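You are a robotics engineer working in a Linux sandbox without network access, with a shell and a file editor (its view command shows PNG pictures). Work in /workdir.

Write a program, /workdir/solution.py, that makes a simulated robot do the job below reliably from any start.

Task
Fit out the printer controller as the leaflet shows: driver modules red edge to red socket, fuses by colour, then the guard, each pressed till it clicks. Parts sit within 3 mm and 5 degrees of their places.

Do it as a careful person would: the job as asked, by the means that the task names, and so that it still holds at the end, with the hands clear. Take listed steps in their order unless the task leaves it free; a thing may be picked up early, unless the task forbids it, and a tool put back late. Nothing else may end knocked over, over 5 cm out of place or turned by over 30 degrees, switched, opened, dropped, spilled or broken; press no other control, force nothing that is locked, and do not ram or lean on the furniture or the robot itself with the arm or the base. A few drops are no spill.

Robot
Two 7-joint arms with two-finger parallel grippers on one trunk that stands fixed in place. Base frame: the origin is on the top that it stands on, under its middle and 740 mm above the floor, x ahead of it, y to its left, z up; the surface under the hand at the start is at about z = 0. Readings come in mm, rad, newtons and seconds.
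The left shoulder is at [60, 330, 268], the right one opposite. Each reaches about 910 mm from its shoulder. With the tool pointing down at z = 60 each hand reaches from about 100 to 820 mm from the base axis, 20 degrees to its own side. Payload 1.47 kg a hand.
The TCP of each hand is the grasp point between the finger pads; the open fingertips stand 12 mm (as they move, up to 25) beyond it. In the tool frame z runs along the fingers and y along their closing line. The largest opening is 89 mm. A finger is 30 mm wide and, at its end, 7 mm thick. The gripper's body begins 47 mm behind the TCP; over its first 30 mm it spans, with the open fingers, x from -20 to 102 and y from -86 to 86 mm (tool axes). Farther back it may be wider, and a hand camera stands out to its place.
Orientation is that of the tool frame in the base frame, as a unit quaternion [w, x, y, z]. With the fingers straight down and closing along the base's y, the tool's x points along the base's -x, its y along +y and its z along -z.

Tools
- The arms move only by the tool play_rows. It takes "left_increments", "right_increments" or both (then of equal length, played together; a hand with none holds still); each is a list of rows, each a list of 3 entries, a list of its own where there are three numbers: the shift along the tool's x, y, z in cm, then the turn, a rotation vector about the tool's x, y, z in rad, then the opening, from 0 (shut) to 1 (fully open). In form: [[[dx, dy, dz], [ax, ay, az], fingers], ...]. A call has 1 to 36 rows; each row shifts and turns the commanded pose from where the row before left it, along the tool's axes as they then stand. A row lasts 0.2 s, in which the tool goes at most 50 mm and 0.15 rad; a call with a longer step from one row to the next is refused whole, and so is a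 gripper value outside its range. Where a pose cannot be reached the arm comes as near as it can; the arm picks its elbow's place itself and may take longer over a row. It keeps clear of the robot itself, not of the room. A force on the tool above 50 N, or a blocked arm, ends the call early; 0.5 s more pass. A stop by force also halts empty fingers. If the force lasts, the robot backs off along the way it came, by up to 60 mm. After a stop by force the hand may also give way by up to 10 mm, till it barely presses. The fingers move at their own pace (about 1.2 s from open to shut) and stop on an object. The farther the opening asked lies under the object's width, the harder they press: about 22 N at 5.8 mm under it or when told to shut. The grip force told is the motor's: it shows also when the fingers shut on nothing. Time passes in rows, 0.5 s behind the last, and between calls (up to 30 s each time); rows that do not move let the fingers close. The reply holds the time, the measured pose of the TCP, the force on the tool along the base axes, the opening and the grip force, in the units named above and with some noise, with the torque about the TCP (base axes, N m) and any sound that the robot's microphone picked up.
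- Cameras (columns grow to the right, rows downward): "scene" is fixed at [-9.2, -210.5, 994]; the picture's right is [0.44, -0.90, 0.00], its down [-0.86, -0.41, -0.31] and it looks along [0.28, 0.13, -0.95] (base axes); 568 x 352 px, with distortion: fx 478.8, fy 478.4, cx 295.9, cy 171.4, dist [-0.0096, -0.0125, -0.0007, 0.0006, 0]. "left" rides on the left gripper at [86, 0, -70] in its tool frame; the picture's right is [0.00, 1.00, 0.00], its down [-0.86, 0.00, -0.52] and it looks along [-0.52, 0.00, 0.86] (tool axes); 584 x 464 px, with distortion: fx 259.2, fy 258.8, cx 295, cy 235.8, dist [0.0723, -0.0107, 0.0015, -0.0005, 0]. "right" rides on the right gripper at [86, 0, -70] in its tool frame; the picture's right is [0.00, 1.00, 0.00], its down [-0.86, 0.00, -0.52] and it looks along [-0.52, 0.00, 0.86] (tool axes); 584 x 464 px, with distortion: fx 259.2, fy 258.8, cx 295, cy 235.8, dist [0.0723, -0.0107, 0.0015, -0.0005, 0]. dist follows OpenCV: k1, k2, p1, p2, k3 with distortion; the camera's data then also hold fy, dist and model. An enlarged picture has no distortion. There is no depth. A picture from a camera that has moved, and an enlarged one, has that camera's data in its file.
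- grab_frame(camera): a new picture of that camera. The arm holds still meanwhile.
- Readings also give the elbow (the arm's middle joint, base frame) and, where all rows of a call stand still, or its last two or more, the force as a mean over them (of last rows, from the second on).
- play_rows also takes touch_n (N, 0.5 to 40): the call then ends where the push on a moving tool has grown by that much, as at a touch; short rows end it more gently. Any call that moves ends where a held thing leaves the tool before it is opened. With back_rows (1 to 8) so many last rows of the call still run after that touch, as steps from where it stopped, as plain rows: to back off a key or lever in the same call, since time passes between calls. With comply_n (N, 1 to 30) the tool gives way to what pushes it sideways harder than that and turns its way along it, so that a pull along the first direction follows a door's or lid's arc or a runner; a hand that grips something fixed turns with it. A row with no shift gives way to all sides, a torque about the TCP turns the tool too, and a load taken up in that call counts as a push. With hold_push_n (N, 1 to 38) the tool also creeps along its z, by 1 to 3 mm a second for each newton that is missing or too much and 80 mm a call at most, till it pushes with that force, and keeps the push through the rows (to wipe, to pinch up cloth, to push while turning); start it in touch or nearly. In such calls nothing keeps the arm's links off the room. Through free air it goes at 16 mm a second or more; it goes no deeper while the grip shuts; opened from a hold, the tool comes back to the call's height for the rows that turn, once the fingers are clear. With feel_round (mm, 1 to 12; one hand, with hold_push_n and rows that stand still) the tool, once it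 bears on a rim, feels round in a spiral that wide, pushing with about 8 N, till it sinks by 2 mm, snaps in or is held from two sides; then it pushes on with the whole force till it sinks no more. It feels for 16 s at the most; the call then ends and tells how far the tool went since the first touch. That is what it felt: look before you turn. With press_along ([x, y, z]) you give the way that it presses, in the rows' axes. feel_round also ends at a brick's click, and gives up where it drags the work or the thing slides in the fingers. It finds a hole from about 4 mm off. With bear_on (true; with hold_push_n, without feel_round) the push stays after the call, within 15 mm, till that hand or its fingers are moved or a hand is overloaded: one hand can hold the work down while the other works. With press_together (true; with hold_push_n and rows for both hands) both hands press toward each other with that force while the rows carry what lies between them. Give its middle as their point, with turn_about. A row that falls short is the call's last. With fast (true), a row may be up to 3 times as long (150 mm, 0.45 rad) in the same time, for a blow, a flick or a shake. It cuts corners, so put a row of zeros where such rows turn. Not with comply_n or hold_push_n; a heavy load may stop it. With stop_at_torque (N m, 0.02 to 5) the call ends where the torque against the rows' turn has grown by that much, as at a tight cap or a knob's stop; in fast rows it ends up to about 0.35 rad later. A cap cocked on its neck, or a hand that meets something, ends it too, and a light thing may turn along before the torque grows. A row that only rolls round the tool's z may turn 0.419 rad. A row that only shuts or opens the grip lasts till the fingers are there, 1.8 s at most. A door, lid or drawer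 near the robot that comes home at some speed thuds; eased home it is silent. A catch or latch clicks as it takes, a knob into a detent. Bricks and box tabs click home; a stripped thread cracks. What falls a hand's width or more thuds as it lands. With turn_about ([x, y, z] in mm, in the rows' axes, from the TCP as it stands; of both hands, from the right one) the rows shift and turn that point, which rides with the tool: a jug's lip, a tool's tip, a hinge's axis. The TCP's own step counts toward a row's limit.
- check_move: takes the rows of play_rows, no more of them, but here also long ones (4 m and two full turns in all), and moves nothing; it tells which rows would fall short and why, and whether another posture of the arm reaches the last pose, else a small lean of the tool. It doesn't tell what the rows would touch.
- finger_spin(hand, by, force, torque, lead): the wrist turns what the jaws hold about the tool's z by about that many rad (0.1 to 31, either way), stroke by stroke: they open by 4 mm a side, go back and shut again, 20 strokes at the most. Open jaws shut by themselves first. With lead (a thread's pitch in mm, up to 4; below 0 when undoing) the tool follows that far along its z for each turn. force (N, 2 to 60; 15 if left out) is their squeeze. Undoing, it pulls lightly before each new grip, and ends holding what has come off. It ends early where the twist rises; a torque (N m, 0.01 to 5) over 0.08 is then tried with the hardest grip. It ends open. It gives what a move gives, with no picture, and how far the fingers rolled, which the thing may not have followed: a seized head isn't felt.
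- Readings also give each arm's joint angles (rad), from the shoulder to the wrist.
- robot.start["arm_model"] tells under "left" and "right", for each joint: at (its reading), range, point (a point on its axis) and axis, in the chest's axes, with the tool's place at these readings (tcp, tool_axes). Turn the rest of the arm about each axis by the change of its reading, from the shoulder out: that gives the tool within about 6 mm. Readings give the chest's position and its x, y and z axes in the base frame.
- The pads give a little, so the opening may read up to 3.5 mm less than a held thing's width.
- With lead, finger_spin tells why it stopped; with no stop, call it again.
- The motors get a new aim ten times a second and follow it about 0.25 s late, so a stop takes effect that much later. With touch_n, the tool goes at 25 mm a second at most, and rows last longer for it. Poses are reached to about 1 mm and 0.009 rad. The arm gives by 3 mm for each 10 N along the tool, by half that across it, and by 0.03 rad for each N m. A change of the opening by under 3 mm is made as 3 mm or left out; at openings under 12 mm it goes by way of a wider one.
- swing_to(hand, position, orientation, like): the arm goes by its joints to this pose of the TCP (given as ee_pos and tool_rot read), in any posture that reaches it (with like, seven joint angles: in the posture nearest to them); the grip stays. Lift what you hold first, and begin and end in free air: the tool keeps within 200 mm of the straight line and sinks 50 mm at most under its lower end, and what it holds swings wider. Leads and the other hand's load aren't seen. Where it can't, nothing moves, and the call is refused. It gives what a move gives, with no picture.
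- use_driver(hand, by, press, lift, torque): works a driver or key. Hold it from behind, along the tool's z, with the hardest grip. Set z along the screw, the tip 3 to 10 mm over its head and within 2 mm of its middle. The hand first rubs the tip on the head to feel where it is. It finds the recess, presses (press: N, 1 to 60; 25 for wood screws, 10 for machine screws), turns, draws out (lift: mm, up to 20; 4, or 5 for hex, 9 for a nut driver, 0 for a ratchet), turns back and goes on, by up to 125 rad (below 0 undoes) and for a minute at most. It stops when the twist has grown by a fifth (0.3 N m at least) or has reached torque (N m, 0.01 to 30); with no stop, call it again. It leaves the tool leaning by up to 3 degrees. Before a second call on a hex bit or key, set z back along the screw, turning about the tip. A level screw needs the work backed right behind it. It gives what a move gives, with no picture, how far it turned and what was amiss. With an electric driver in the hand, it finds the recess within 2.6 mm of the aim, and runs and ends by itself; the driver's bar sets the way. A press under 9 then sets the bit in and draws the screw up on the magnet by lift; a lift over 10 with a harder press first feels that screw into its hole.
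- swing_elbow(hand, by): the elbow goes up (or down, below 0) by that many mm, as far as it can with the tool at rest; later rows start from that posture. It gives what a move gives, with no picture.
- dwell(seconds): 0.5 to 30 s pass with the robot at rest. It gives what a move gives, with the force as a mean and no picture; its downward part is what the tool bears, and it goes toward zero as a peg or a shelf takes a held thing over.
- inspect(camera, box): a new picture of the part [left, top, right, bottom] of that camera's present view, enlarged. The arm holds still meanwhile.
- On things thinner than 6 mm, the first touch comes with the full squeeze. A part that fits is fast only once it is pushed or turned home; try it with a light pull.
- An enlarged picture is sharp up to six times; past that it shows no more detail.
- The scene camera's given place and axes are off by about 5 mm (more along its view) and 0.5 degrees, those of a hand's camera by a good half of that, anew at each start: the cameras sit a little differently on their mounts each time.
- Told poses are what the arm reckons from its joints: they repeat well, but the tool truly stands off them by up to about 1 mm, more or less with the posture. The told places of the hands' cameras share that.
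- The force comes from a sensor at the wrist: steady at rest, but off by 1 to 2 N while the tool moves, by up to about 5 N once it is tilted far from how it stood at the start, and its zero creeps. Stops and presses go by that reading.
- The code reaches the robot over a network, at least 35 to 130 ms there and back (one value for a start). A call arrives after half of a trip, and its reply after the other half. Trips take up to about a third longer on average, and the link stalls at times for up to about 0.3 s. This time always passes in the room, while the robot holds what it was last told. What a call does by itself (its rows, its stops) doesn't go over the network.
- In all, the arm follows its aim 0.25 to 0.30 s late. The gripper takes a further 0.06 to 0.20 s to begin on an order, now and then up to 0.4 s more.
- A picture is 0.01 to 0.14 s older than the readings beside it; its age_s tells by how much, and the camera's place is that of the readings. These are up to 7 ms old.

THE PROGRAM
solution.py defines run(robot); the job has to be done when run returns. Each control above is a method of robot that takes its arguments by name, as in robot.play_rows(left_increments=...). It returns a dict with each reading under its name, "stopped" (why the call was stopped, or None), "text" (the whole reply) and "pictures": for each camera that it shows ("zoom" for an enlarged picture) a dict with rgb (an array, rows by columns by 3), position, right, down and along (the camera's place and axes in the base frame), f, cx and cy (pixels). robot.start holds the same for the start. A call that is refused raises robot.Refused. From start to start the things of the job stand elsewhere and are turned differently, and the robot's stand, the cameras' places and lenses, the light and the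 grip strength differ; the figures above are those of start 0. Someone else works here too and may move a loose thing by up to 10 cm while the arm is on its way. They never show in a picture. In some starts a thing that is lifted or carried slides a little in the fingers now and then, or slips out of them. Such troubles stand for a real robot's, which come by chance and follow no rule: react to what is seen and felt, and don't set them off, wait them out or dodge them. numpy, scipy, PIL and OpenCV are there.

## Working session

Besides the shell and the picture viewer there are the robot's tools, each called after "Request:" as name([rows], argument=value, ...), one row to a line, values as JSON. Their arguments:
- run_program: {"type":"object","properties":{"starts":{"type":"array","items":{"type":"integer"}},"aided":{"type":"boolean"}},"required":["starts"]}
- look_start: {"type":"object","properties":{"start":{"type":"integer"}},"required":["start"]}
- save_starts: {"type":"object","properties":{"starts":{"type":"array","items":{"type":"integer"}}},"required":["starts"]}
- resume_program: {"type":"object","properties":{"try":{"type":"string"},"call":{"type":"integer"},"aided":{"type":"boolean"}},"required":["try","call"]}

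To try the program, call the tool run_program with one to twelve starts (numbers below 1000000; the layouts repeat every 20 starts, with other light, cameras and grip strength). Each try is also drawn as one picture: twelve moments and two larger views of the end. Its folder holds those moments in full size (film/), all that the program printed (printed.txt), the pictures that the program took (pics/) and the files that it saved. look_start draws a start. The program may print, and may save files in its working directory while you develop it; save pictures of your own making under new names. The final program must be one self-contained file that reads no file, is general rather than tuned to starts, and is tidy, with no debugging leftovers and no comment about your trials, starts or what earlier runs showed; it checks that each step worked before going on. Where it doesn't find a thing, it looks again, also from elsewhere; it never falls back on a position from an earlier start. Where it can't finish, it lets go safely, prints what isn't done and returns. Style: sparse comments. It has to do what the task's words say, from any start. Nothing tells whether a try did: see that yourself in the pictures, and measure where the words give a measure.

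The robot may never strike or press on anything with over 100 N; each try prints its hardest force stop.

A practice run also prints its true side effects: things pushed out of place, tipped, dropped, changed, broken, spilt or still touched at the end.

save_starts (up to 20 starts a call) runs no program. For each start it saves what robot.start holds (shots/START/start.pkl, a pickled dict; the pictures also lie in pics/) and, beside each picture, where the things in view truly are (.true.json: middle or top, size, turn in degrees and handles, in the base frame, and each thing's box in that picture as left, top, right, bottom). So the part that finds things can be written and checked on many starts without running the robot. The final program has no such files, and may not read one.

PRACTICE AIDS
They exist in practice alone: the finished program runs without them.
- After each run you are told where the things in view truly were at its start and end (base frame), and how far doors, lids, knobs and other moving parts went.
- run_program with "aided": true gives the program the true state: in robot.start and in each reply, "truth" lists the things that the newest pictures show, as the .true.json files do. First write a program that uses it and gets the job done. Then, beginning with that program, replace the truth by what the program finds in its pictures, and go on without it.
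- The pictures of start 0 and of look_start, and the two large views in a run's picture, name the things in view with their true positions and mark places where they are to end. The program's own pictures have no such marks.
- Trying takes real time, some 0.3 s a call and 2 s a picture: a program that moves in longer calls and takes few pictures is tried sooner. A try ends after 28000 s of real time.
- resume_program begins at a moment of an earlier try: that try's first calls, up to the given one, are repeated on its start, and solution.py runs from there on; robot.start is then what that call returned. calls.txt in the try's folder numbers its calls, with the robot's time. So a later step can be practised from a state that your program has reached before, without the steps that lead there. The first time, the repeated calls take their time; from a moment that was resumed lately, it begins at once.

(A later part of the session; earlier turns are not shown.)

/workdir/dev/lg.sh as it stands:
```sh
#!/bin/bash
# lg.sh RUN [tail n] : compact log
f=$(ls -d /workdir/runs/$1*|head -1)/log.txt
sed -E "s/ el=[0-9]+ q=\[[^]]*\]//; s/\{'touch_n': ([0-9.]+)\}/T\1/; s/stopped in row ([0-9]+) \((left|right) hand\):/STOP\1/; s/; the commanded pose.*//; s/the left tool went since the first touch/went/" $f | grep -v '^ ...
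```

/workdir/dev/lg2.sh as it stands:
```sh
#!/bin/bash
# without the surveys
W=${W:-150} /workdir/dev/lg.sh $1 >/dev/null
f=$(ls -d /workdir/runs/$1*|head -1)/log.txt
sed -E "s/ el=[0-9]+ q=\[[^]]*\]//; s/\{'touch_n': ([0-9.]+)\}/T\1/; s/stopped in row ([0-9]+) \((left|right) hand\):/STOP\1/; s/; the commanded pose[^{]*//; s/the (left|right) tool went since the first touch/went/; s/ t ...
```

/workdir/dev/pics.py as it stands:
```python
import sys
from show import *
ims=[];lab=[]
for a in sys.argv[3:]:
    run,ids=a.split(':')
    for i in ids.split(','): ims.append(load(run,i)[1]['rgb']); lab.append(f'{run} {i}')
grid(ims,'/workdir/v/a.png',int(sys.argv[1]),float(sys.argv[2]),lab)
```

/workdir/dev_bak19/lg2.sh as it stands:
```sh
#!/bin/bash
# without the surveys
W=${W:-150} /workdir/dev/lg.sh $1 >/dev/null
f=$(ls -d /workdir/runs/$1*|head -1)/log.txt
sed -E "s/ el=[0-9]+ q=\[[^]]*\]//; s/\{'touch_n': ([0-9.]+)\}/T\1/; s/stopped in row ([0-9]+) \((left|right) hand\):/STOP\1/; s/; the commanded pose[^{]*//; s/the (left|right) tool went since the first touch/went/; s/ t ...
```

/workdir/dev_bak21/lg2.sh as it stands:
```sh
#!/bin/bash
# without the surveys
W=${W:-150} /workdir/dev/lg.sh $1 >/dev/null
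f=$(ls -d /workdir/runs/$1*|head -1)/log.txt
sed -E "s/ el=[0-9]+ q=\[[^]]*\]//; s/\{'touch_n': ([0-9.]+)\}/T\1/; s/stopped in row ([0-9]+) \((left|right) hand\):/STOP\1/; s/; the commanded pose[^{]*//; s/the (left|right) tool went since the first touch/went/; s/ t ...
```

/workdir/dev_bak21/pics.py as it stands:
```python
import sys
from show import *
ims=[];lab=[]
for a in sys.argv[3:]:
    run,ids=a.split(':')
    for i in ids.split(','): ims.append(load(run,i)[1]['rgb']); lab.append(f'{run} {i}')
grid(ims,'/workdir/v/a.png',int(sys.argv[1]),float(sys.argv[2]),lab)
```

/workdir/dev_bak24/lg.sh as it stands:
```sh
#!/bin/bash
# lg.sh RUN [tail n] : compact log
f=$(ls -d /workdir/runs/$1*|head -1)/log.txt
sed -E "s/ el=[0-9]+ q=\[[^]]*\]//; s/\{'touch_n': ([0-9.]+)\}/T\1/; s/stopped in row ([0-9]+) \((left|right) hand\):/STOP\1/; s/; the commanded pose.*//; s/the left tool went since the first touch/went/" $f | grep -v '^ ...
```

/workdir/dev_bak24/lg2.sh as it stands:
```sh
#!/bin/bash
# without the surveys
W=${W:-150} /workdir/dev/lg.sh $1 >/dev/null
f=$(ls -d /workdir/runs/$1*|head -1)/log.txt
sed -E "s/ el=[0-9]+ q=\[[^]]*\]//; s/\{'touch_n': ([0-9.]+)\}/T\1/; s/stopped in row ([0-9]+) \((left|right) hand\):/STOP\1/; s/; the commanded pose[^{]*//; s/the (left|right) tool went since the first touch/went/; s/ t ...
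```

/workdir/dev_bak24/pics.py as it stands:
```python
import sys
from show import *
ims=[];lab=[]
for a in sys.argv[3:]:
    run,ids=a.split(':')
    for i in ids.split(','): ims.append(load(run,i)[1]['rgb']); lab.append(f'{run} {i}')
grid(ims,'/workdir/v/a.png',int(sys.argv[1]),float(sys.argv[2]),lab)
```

```bash
cd /workdir/dev; W=170 ./lg2.sh 029_start59 | awk '/red fuse at/{n++} n>=1' | head -120
```

```text
< plan 8s red fuse at [369. 104. 8.] tilt 51 -> stand axis 0 w 19.2 open 28.2 lean 1 twist -148 hold at [ 5. 0. 25.2] phi 50
[356] l 27 p=[372.2, 103.8, 80.1] w=28.0/0 F=[0.2, 0.2, 0.3] 
[357] l 6 T5 p=[371.8, 104.0, 59.9] w=28.0/0 F=[-0.1, -0.1, 0.4] 
 track red fuse 0.85 d=[ 0.02 -0.04 0.02] 0.3deg zoom#69
[359] l 6 T4 p=[372.0, 103.9, 45.1] w=28.0/0 F=[0.1, 0.2, 0.3] 
[360] l 16 T3.5 p=[372.1, 103.6, 34.5] w=28.0/0 F=[-0.2, 0.2, 0.8] STOP13
[361] l 4 p=[372.1, 103.5, 34.8] w=19.2/20 F=[0.2, 0.0, 1.4] 
[362] l 7 p=[372.2, 104.2, 59.8] w=19.2/20 F=[0.1, 0.0, 0.4] 
[363] l 4 p=[371.8, 104.6, 79.8] w=19.2/20 F=[0.2, 0.1, 0.4] 
 track red fuse 0.88 d=[-0.58 -0.2 -1.42] 14.0deg zoom#70
< check_held 1s G [ 5.5 -0.3 26.1] turned 14.2
[367] l 27 p=[324.2, 74.5, 88.5] w=19.2/20 F=[0.6, -0.1, -0.6] 
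[368] l 6 T5 p=[324.1, 73.8, 72.2] w=19.2/20 F=[0.7, 0.2, -0.5] 
 track red fuse 0.68 d=[-0.06 0.15 0.24] 0.1deg zoom#71
< check_held 0s G [ 5.5 -0.2 26.1] turned 14.2
 refit board 0.70 d=[-0.98 1.53 0. ] 0.4deg zoom#71
[370] l 7 T4 p=[324.1, 76.1, 53.3] w=19.2/20 F=[0.7, 0.3, -0.3] 
 track red fuse 0.77 d=[-0.2 0.04 2.36] 3.7deg zoom#72
< check_held 0s G [ 6.8 -0.2 24.2] turned 10.4
 refit board 0.58 d=[-0.14 -1.33 0. ] 0.0deg zoom#72
[373] l 3 T4 p=[322.3, 75.1, 49.7] w=19.2/21 F=[0.9, 0.1, -0.7] 
 track red fuse 0.80 d=[ 0.27 0.02 -0.03] 2.6deg zoom#73
< check_held 0s G [ 6.9 -0.2 24.3] turned 13.1
 refit board 0.71 d=[-0.04 0.2 0. ] 0.1deg zoom#73
[376] l 3 T4 p=[322.5, 74.8, 50.8] w=19.2/20 F=[0.7, 0.2, -0.7] 
< line_up 21s miss [-0.06 0.06 -9.98] 0.2deg
 height 9.98
[377] l 13 T3.5 p=[323.2, 75.0, 48.3] w=19.2/20 F=[0.5, -0.2, 0.0] STOP5
 height 7.48
 height 7.48
[378] l 4 p=[323.2, 75.1, 51.0] w=19.2/20 F=[1.0, 0.0, -0.7] 
[379] l 3 T4 p=[323.2, 75.0, 51.0] w=19.2/20 F=[0.6, 0.3, -0.8] 
 height 9.10
[381] l 12 T3.5 p=[322.3, 75.1, 48.5] w=19.2/21 F=[1.0, 0.4, 0.1] STOP5
 height 7.00
[382] l 4 p=[322.1, 75.0, 51.1] w=19.2/20 F=[0.8, 0.0, -0.8] 
[383] l 3 T4 p=[322.1, 74.9, 51.1] w=19.2/20 F=[0.7, 0.0, -0.7] 
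 height 9.30
[385] l 12 T3.5 p=[321.5, 74.7, 48.5] w=19.2/20 F=[0.7, 0.2, 0.5] STOP5
[386] l 3 p=[321.5, 74.8, 48.5] w=19.2/20 F=[0.5, -0.2, 0.3] 
[387] l 3 p=[321.6, 74.9, 49.3] w=19.2/20 F=[0.8, 0.3, -0.5] 
 height 7.80
[388] l 4 p=[321.7, 74.8, 52.0] w=19.2/21 F=[0.7, 0.1, -0.6] 
[389] l 3 T4 p=[323.6, 75.5, 50.8] w=19.2/21 F=[0.7, 0.2, -0.8] 
 height 8.80
[392] l 12 T3.5 p=[322.7, 74.7, 48.3] w=19.2/20 F=[0.7, 0.1, -0.2] STOP4
 height 6.80
[393] l 4 p=[322.7, 75.0, 51.4] w=19.2/20 F=[0.7, 0.2, -0.5] 
[394] l 3 T4 p=[321.9, 75.1, 51.4] w=19.2/20 F=[0.7, 0.1, -0.8] 
 height 9.60
[398] l 13 T3.5 p=[320.3, 74.8, 42.6] w=19.2/20 F=[0.6, -0.2, 0.2] STOP12
 height 1.10
[399] l 4 p=[320.3, 74.8, 42.6] w=28.3/0 F=[0.7, -0.1, -0.5] 
[400] l 7 p=[320.1, 75.1, 67.0] w=28.3/0 F=[1.2, -0.1, -0.5] 
 find red fuse 2 [324. 74. 14.] 0.83 176 tilt 86 zoom#75
< stand_fuse 93s 
< plan 4s red fuse at [324. 74. 11.] tilt 86 -> stand axis 0 w 19.2 open 28.2 lean 51 twist 43 hold at [-12. 0. 25.2] phi 35
[409] l 11 p=[309.1, 76.0, 81.9] w=27.6/0 F=[0.9, 0.2, -1.3] 
[410] l 7 T5 p=[309.3, 75.3, 61.4] w=27.6/0 F=[0.7, 0.2, -1.2] 
 track red fuse 0.90 d=[ 1.98 -0.64 -0. ] 0.4deg zoom#76
[412] l 6 T4 p=[311.4, 74.7, 46.6] w=27.6/0 F=[0.8, 0.3, -1.2] 
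[415] l 15 T3.5 p=[311.4, 74.4, 37.1] w=28.0/0 F=[0.7, 0.3, -0.2] STOP12
[416] l 3 p=[311.4, 74.4, 37.1] w=28.0/0 F=[0.7, 0.3, -0.6] 
[417] l 4 p=[311.5, 74.5, 37.2] w=19.2/21 F=[0.7, 0.0, -1.1] 
[418] l 7 p=[310.9, 74.9, 62.8] w=19.2/20 F=[0.8, 0.0, -1.3] 
[419] l 5 p=[311.7, 74.8, 82.8] w=19.2/20 F=[1.0, 0.5, -1.4] 
 track red fuse 0.83 d=[-0.05 -0.05 -0.02] 0.6deg zoom#77
< check_held 1s G [-12.1 -0.2 26.1] turned 0.0
[423] l 27 p=[318.4, 75.7, 84.2] w=19.2/21 F=[0.8, -0.2, -0.5] 
[424] l 6 T5 p=[318.5, 74.9, 68.5] w=19.2/20 F=[0.5, 0.2, -0.5] 
 track red fuse 0.86 d=[0.01 0.02 0.02] 0.3deg zoom#78
< check_held 0s G [-12.1 -0.1 26.1] turned 0.0
 refit board 0.55 d=[ 1.61 -2.38 0. ] 1.7deg zoom#78
[426] l 7 T4 p=[320.1, 74.3, 49.7] w=19.2/20 F=[0.6, 0.1, -0.6] 
 track red fuse 0.87 d=[ 0.01 -0.01 0.03] 0.4deg zoom#79
< check_held 0s G [-12.1 -0.1 26.1] turned 0.0
 refit board 0.76 d=[1.75 1.57 0. ] 1.4deg zoom#79
[429] l 3 T4 p=[322.1, 74.5, 49.4] w=19.2/21 F=[0.7, 0.2, -0.6] 
 track red fuse 0.90 d=[ 0. -0.01 0.01] 0.4deg zoom#80
< check_held 0s G [-12.1 -0.1 26.1] turned 0.0
 refit board 0.66 d=[-0.02 -0.34 0. ] 0.1deg zoom#80
[433] l 3 T4 p=[321.4, 74.7, 49.9] w=19.2/20 F=[0.8, 0.0, -0.3] 
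< line_up 24s miss [ -0.27 -0.28 -10.02] 0.2deg
 height 10.02
[434] l 13 T3.5 p=[322.3, 74.7, 40.0] w=19.2/21 F=[0.7, 0.4, 0.2] STOP13
 height 0.12
[435] l 4 p=[322.3, 74.7, 39.9] w=28.3/0 F=[0.6, 0.0, -0.6] 
[436] l 7 p=[322.5, 74.9, 65.2] w=28.3/0 F=[0.7, -0.1, -0.6] 
 find red fuse 2 [345. 71. 23.] 0.84 133 tilt 1 zoom#82
< stand_fuse 43s 
< plan 2s red fuse at [344. 74. 23.] tilt 1 -> seat axis 1 w 5.4 open 14.4 lean 6 twist -51 hold at [ 0. 0. 21.1] phi 5
[445] l 11 p=[345.4, 76.8, 81.1] w=14.7/0 F=[0.1, 0.1, 0.1] 
[446] l 4 T5 p=[345.7, 76.6, 71.7] w=14.7/0 F=[0.0, -0.2, 0.3] 
 track red fuse 0.84 d=[ 0.19 -0.08 -0.04] 0.6deg zoom#83
[448] l 6 T4 p=[346.2, 76.4, 57.1] w=14.7/0 F=[0.1, 0.1, 0.3] 
[451] l 12 T3.5 p=[345.4, 75.4, 46.9] w=14.7/0 F=[0.1, -0.4, 0.3] 
[452] l 4 p=[345.4, 75.4, 46.9] w=5.2/23 F=[0.3, -0.3, 0.3] 
[453] l 7 p=[345.1, 75.6, 72.1] w=5.2/23 F=[0.2, 0.0, 0.3] 
[454] l 5 p=[344.7, 75.8, 92.3] w=5.2/23 F=[0.0, -0.3, 0.1] 
 track red fuse 0.52 d=[-0.43 0.27 -0.82] 8.6deg zoom#84
< check_held 1s G [-1. 0.3 21.9] turned 8.5
[458] l 19 p=[328.6, -36.1, 132.6] w=5.2/22 F=[0.2, 0.1, 0.4] 
[459] l 8 T5 p=[328.9, -36.7, 107.4] w=5.2/22 F=[0.1, -0.1, 0.2] 
 track red fuse 0.60 d=[0. 0.02 0. ] 0.5deg zoom#85
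< check_held 0s G [-1. -0.1 21.9] turned 8.6
 refit controller 0.72 d=[-0.14 -0.12 -0.13] 0.3deg zoom#85
[461] l 7 T4 p=[328.7, -36.4, 88.2] w=5.2/22 F=[0.0, -0.2, 0.2] 
 track red fuse 0.57 d=[0.02 0.06 0.02] 0.3deg zoom#86
< check_held 0s G [-1. -0.1 21.9] turned 8.5
 refit controller 0.74 d=[ 0.03 -0.1 0.02] 0.0deg zoom#86
< line_up 14s miss [-0.01 -0.13 -9.69] 0.5deg
 height 9.69
[464] l 13 T3.5 p=[328.1, -37.2, 83.2] w=5.2/23 F=[-0.1, 0.0, 0.7] STOP9
 height 4.59
[465] l 4 p=[328.1, -37.3, 83.2] w=5.2/23 F=[-0.3, 0.5, 2.6] 
[466] l 4 p=[328.1, -37.4, 83.1] w=5.2/23 F=[-2.1, 2.5, 7.1] 
[467] l 3 p=[328.1, -37.4, 83.1] w=5.2/22 F=[-1.8, 0.7, 6.5] 
 height 4.49
 height 4.49
[468] l 4 p=[328.0, -37.4, 83.1] w=5.2/23 F=[-0.9, 1.4, 8.0] 
```

```bash
cd /workdir/dev; W=170 ./lg2.sh 029_start59 | awk '/red fuse at/{n++} n>=1' | sed -n 120,260p | cut -c1-110;  python3 pics.py 3 0.8 029_start59:84,85,86,87,88,90
```

```text
[468] l 4 p=[328.0, -37.4, 83.1] w=5.2/23 F=[-0.9, 1.4, 8.0] 
[469] l 4 p=[328.0, -37.5, 83.1] w=5.2/22 F=[-2.3, 3.0, 12.3] 
[470] l 4 p=[328.0, -37.6, 83.2] w=5.2/22 F=[-2.7, 3.6, 13.9] 
[471] l 4 p=[328.0, -38.0, 83.1] w=5.2/22 F=[-3.8, 3.6, 17.9] 
[472] l 3 p=[327.9, -37.9, 83.1] w=5.2/23 F=[-3.0, 2.7, 18.4] 
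[475] l 4 p=[327.1, -36.6, 83.1] w=5.2/23 F=[1.4, -2.4, 2.6] 
[476] l 3 p=[327.1, -36.7, 83.1] w=5.2/22 F=[0.6, -0.9, 3.5] 
[477] l 3 p=[326.9, -36.5, 83.2] w=5.2/23 F=[1.7, -1.9, 2.2] 
[478] l 3 p=[326.9, -36.5, 83.2] w=5.2/23 F=[1.6, -2.2, 2.0] 
[479] l 3 p=[327.0, -36.5, 83.2] w=5.2/23 F=[0.3, -2.4, 2.7] 
[480] l 3 p=[327.0, -36.5, 83.2] w=5.2/23 F=[-0.1, -2.4, 2.7] 
[481] l 3 p=[327.0, -36.5, 83.4] w=5.2/23 F=[0.4, -0.9, 1.2] 
[482] l 7 p=[327.6, -36.1, 95.2] w=5.2/23 F=[-0.2, 0.2, 0.3] 
 track red fuse 0.79 d=[0.05 0.03 0.05] 0.4deg zoom#87
< check_held 0s G [-1. -0.1 21.9] turned 8.5
 refit controller 0.77 d=[-0.05 -0.13 -0.08] 0.1deg zoom#87
[484] l 4 T4 p=[327.0, -37.1, 88.6] w=5.2/22 F=[0.0, -0.4, 0.0] 
 track red fuse 0.79 d=[0.03 0.01 0.03] 0.2deg zoom#88
< check_held 0s G [-1. -0.1 21.9] turned 8.5
 refit controller 0.79 d=[ 0.07 -0.02 0.04] 0.3deg zoom#88
< line_up 11s miss [ 0.13 0.24 -9.82] 0.2deg
 height 9.82
[487] l 13 T3.5 p=[327.4, -37.1, 83.3] w=5.2/23 F=[-0.5, 0.6, 1.6] STOP8
[488] l 3 p=[327.4, -37.1, 83.5] w=5.2/23 F=[-0.4, 0.2, 1.2] 
[489] l 3 p=[327.4, -37.1, 83.8] w=5.2/23 F=[0.1, 0.3, 0.8] 
 height 5.23
[490] l 4 p=[327.4, -37.1, 83.1] w=5.2/22 F=[-0.7, 0.7, 2.8] 
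[491] l 4 p=[327.3, -37.5, 82.7] w=5.2/22 F=[-1.1, 0.7, 4.1] 
[492] l 3 p=[327.2, -37.5, 82.7] w=5.2/23 F=[0.2, 0.8, 4.3] 
[493] l 3 p=[327.2, -37.6, 82.7] w=5.2/22 F=[-0.1, 2.0, 6.4] 
 height 4.13
[494] l 4 p=[327.2, -37.4, 82.7] w=5.2/23 F=[0.5, -0.3, 3.7] 
[495] l 3 p=[327.3, -37.4, 82.8] w=5.2/22 F=[-0.4, -2.2, 2.8] 
[496] l 3 p=[327.3, -37.5, 83.1] w=5.2/23 F=[0.1, -0.7, 1.5] 
[497] l 10 PUSH20 p=[326.3, -36.2, 79.6] w=5.2/22 F=[-3.2, -3.0, 7.6] {'went': [-1.1, 1.4, -3.2]}
 height 1.01
[498] l 4 p=[326.3, -36.3, 79.6] w=5.2/23 F=[-5.0, -1.1, 12.0] 
[499] l 4 p=[326.2, -36.3, 78.4] w=5.2/22 F=[-5.4, -0.9, 14.3] 
[500] l 4 p=[326.2, -36.4, 78.4] w=5.2/23 F=[-4.5, 0.0, 16.0] 
[501] l 4 p=[326.2, -36.6, 78.3] w=5.2/23 F=[-5.1, 0.4, 17.8] 
[502] l 3 p=[326.2, -36.7, 78.3] w=5.2/22 F=[-4.0, 1.0, 19.3] 
[503] l 3 p=[326.2, -36.6, 78.2] w=5.2/22 F=[-2.3, -1.2, 18.1] 
[506] l 4 p=[326.2, -36.4, 78.3] w=5.2/23 F=[2.4, -4.2, 3.7] 
[507] l 4 p=[326.2, -36.3, 78.3] w=5.2/23 F=[2.9, -4.9, 1.1] 
[508] l 3 p=[326.2, -36.4, 78.3] w=5.2/23 F=[1.3, -2.8, 3.0] 
[509] l 3 p=[326.2, -36.3, 78.3] w=5.2/22 F=[1.6, -3.7, 0.7] 
[510] l 3 p=[326.2, -36.3, 78.3] w=5.2/22 F=[1.5, -3.5, 0.7] 
[511] l 3 p=[326.2, -36.4, 78.3] w=5.2/23 F=[0.8, -1.1, 3.9] 
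[512] l 3 p=[326.2, -36.4, 78.3] w=5.2/22 F=[1.7, -2.0, 1.7] 
[513] l 3 p=[326.3, -36.4, 78.3] w=5.2/23 F=[0.0, -2.0, 2.8] 
[514] l 3 p=[326.3, -36.4, 78.3] w=5.2/23 F=[0.7, -2.9, 0.4] 
[515] l 3 p=[326.3, -36.3, 78.3] w=5.2/23 F=[0.7, -2.9, 0.3] 
[516] l 3 p=[326.3, -36.5, 78.3] w=5.2/23 F=[-0.1, -0.6, 3.6] 
[517] l 3 p=[326.3, -36.5, 78.3] w=5.2/23 F=[0.7, -0.8, 0.6] 
[518] l 7 p=[326.4, -36.2, 90.5] w=5.2/22 F=[0.0, 0.1, 0.0] 
 track red fuse 0.54 d=[ 0.01 -0. 0. ] 0.2deg zoom#89
< check_held 0s G [-1. -0.1 21.9] turned 8.5
 refit controller 0.49 d=[-2.99 1.34 -0.69] 0.7deg zoom#89
[520] l 4 T4 p=[324.4, -33.7, 86.7] w=5.2/23 F=[-0.1, 0.0, 0.3] 
 track red fuse 0.73 d=[ 0.24 -0.01 1.23] 0.2deg zoom#90
< check_held 0s G [-1.3 -0.1 20.7] turned 8.4
 refit controller 0.60 d=[ 1.83 -0.55 -0.5 ] 0.6deg zoom#90
[523] l 3 T4 p=[325.5, -33.8, 85.3] w=5.2/23 F=[0.2, 0.0, 0.0] 
 track red fuse 0.60 d=[ 0.25 -0.13 -0.53] 0.3deg zoom#91
< check_held 0s G [-1.6 -0.3 21.2] turned 8.3
 refit controller 0.61 d=[0.54 0.59 0.81] 0.6deg zoom#91
[530] l 3 T4 p=[326.3, -33.2, 86.2] w=5.2/23 F=[0.0, 0.1, 0.1] 
< line_up 46s miss [-0.09 -0.02 -8.36] 0.6deg
 height 8.36
[533] l 12 T3.5 p=[326.6, -35.3, 82.5] w=5.2/22 F=[-0.2, 0.4, 1.2] STOP9
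[534] l 3 p=[326.6, -35.3, 82.6] w=5.2/23 F=[-0.3, 0.4, 1.2] 
[535] l 3 p=[325.8, -35.2, 83.3] w=5.2/23 F=[0.9, -0.8, 1.2] 
[536] l 3 p=[325.7, -35.0, 83.6] w=5.2/23 F=[0.2, -2.4, 0.6] 
 height 6.06
[537] l 4 p=[325.8, -35.2, 82.8] w=5.2/23 F=[-0.3, 0.0, 2.7] 
[538] l 4 p=[326.0, -35.2, 82.5] w=5.2/22 F=[-0.2, 0.5, 3.8] 
[539] l 3 p=[326.0, -35.2, 82.3] w=5.2/22 F=[-1.0, 0.8, 5.1] 
[540] l 3 p=[326.1, -35.1, 82.0] w=5.2/22 F=[-1.1, 0.0, 6.2] 
 height 4.47
[541] l 4 p=[326.2, -35.2, 82.0] w=5.2/22 F=[-0.2, 0.3, 3.0] 
[542] l 3 p=[326.2, -35.2, 82.3] w=5.2/23 F=[0.1, 0.1, 1.4] 
[543] l 10 PUSH20 p=[325.5, -34.9, 77.2] w=5.2/22 F=[0.2, 0.0, 0.9] STOP10 sank{'went': [-0.9, 0.7, -4.5]}
 height -0.28
[544] l 4 p=[325.5, -34.9, 77.2] w=5.2/23 F=[-0.9, 1.8, 5.2] 
[545] l 4 p=[325.5, -35.0, 77.2] w=5.2/23 F=[-1.9, 2.7, 7.4] 
[546] l 4 p=[325.5, -35.1, 77.2] w=5.2/22 F=[-3.2, 4.7, 11.8] 
[547] l 4 p=[325.6, -35.1, 77.2] w=5.2/23 F=[-3.9, 4.1, 13.6] 
[548] l 4 p=[325.5, -35.1, 77.2] w=5.2/22 F=[-3.6, 5.6, 17.2] 
[549] l 4 p=[325.6, -35.1, 77.2] w=5.2/22 F=[-4.0, 4.7, 18.7] 
[550] l 3 p=[325.5, -35.1, 77.2] w=5.2/23 F=[-2.2, 4.1, 18.0] 
[551] l 3 p=[325.5, -35.0, 77.2] w=5.2/23 F=[-2.1, 2.3, 17.0] 
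[552] l 3 p=[325.5, -35.0, 77.1] w=5.2/22 F=[-2.8, 3.1, 19.4] 
[553] l 3 p=[325.5, -34.9, 77.1] w=5.2/22 F=[-1.0, 2.5, 18.5] 
[556] l 4 p=[325.4, -34.6, 77.1] w=5.2/23 F=[4.0, -4.6, 2.2] 
[557] l 3 p=[325.5, -34.6, 77.1] w=5.2/23 F=[2.7, -3.1, 1.4] 
[558] l 3 p=[325.5, -34.6, 77.1] w=5.2/22 F=[2.6, -3.2, 1.3] 
[559] l 3 p=[325.5, -34.7, 77.1] w=5.2/23 F=[0.7, -0.7, 3.3] 
[560] l 3 p=[325.5, -34.7, 77.1] w=5.2/23 F=[0.7, -0.6, 3.4] 
[561] l 3 p=[325.5, -34.7, 77.1] w=5.2/23 F=[1.8, -1.8, 1.4] 
[562] l 3 p=[325.5, -34.7, 77.1] w=5.2/22 F=[1.7, -2.0, 1.4] 
[563] l 3 p=[325.5, -34.6, 77.1] w=5.2/22 F=[1.7, -2.0, 1.4] 
[564] l 3 p=[325.6, -34.6, 77.1] w=5.2/22 F=[0.6, -2.6, 0.0] 
[565] l 3 p=[325.6, -34.8, 77.1] w=5.2/23 F=[-0.2, 0.1, 3.0] 
[566] l 3 p=[325.6, -34.7, 77.1] w=5.2/22 F=[0.2, -0.3, 0.6] 
[567] l 7 p=[325.2, -34.2, 89.1] w=5.2/22 F=[0.0, -0.2, 0.1] 
!!! TROUBLE in insert: the red fuse does not click home z#91
[568] l 7 p=[325.2, -33.5, 114.6] w=5.2/23 F=[0.1, 0.2, 0.0] 
[569] l 5 p=[324.5, -33.0, 144.4] w=5.2/22 F=[0.1, 0.0, 0.0] 
[571] l 11 p=[268.9, 1.1, 330.7] w=5.2/22 F=[-0.1, 0.1, 0.1] 
 locate controller 0.65 57 [277. -62. 39.] zoom#93
 locate leaflet 0.96 69 [431. -90. 0.] zoom#93
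 locate board 0.91 84 [290. 106. 9.] zoom#93
 track red fuse 0.57 d=[ 0.18 -0.24 0.51] 0.5deg zoom#94
< check_held 8s G [-1.7 -0.4 20.7] turned 8.7
[577] l 19 p=[345.7, 70.1, 91.4] w=5.2/22 F=[-0.3, 0.3, 0.2] 
[578] l 6 T5 p=[345.2, 70.2, 75.2] w=5.2/23 F=[0.2, 0.3, 0.4] 
 track red fuse 0.70 d=[-0.04 0.02 0.01] 0.2deg zoom#95
< check_held 0s G [-1.7 -0.1 20.7] turned 8.7
 refit board 0.60 d=[-1.8 -0.22 0. ] 0.2deg zoom#95
[580] l 7 T4 p=[344.1, 70.0, 56.7] w=5.2/23 F=[-0.1, 0.1, 0.3] 
 track red fuse 0.76 d=[-0.09 0.02 0.01] 0.5deg zoom#96
< check_held 0s G [-1.7 -0.1 20.7] turned 8.7
 refit board 0.61 d=[0.18 0.11 0. ] 0.3deg zoom#96
< line_up 6s miss [ -0.06 -0.12 -10.13] 0.3deg
 height 10.13
[582] l 13 T3.5 p=[344.0, 70.0, 45.9] w=5.2/23 F=[-0.4, 0.2, 0.6] STOP13
 height -0.67
[583] l 4 p=[344.0, 70.0, 45.9] w=14.0/0 F=[-0.1, 0.0, 0.2] 
[584] l 7 p=[343.9, 69.8, 70.6] w=14.0/0 F=[0.1, 0.2, 0.3] 
 find red fuse 2 [344. 71. 23.] 0.83 126 tilt 0 zoom#98
< stand_fuse 23s 
< survey 53s 
< plan 2s red fuse at [344. 72. 23.] tilt 0 -> seat axis 1 w 5.4 open 14.4 lean 0 twist -50 hold at [-5. 0. 21
[613] l 11 p=[343.1, 67.3, 79.0] w=14.7/0 F=[-0.1, 0.1, 0.1] 
[614] l 4 T5 p=[342.8, 67.3, 71.1] w=14.7/0 F=[-0.1, 0.2, 0.3] 
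 track red fuse 0.68 d=[ 0.02 0. -0.01] 0.2deg zoom#107
[616] l 6 T4 p=[342.9, 66.7, 56.3] w=14.7/0 F=[-0.2, 0.2, 0.3] 
[619] l 12 T3.5 p=[343.2, 67.2, 46.6] w=14.7/0 F=[0.1, 0.0, 0.3] 
[620] l 4 p=[343.3, 67.2, 46.6] w=5.2/22 F=[0.0, 0.1, 0.4] 
[621] l 7 p=[343.3, 67.6, 71.6] w=5.2/22 F=[-0.1, 0.1, -0.1] 
[622] l 5 p=[343.6, 67.3, 91.6] w=5.2/22 F=[-0.2, -0.1, 0.2] 
```

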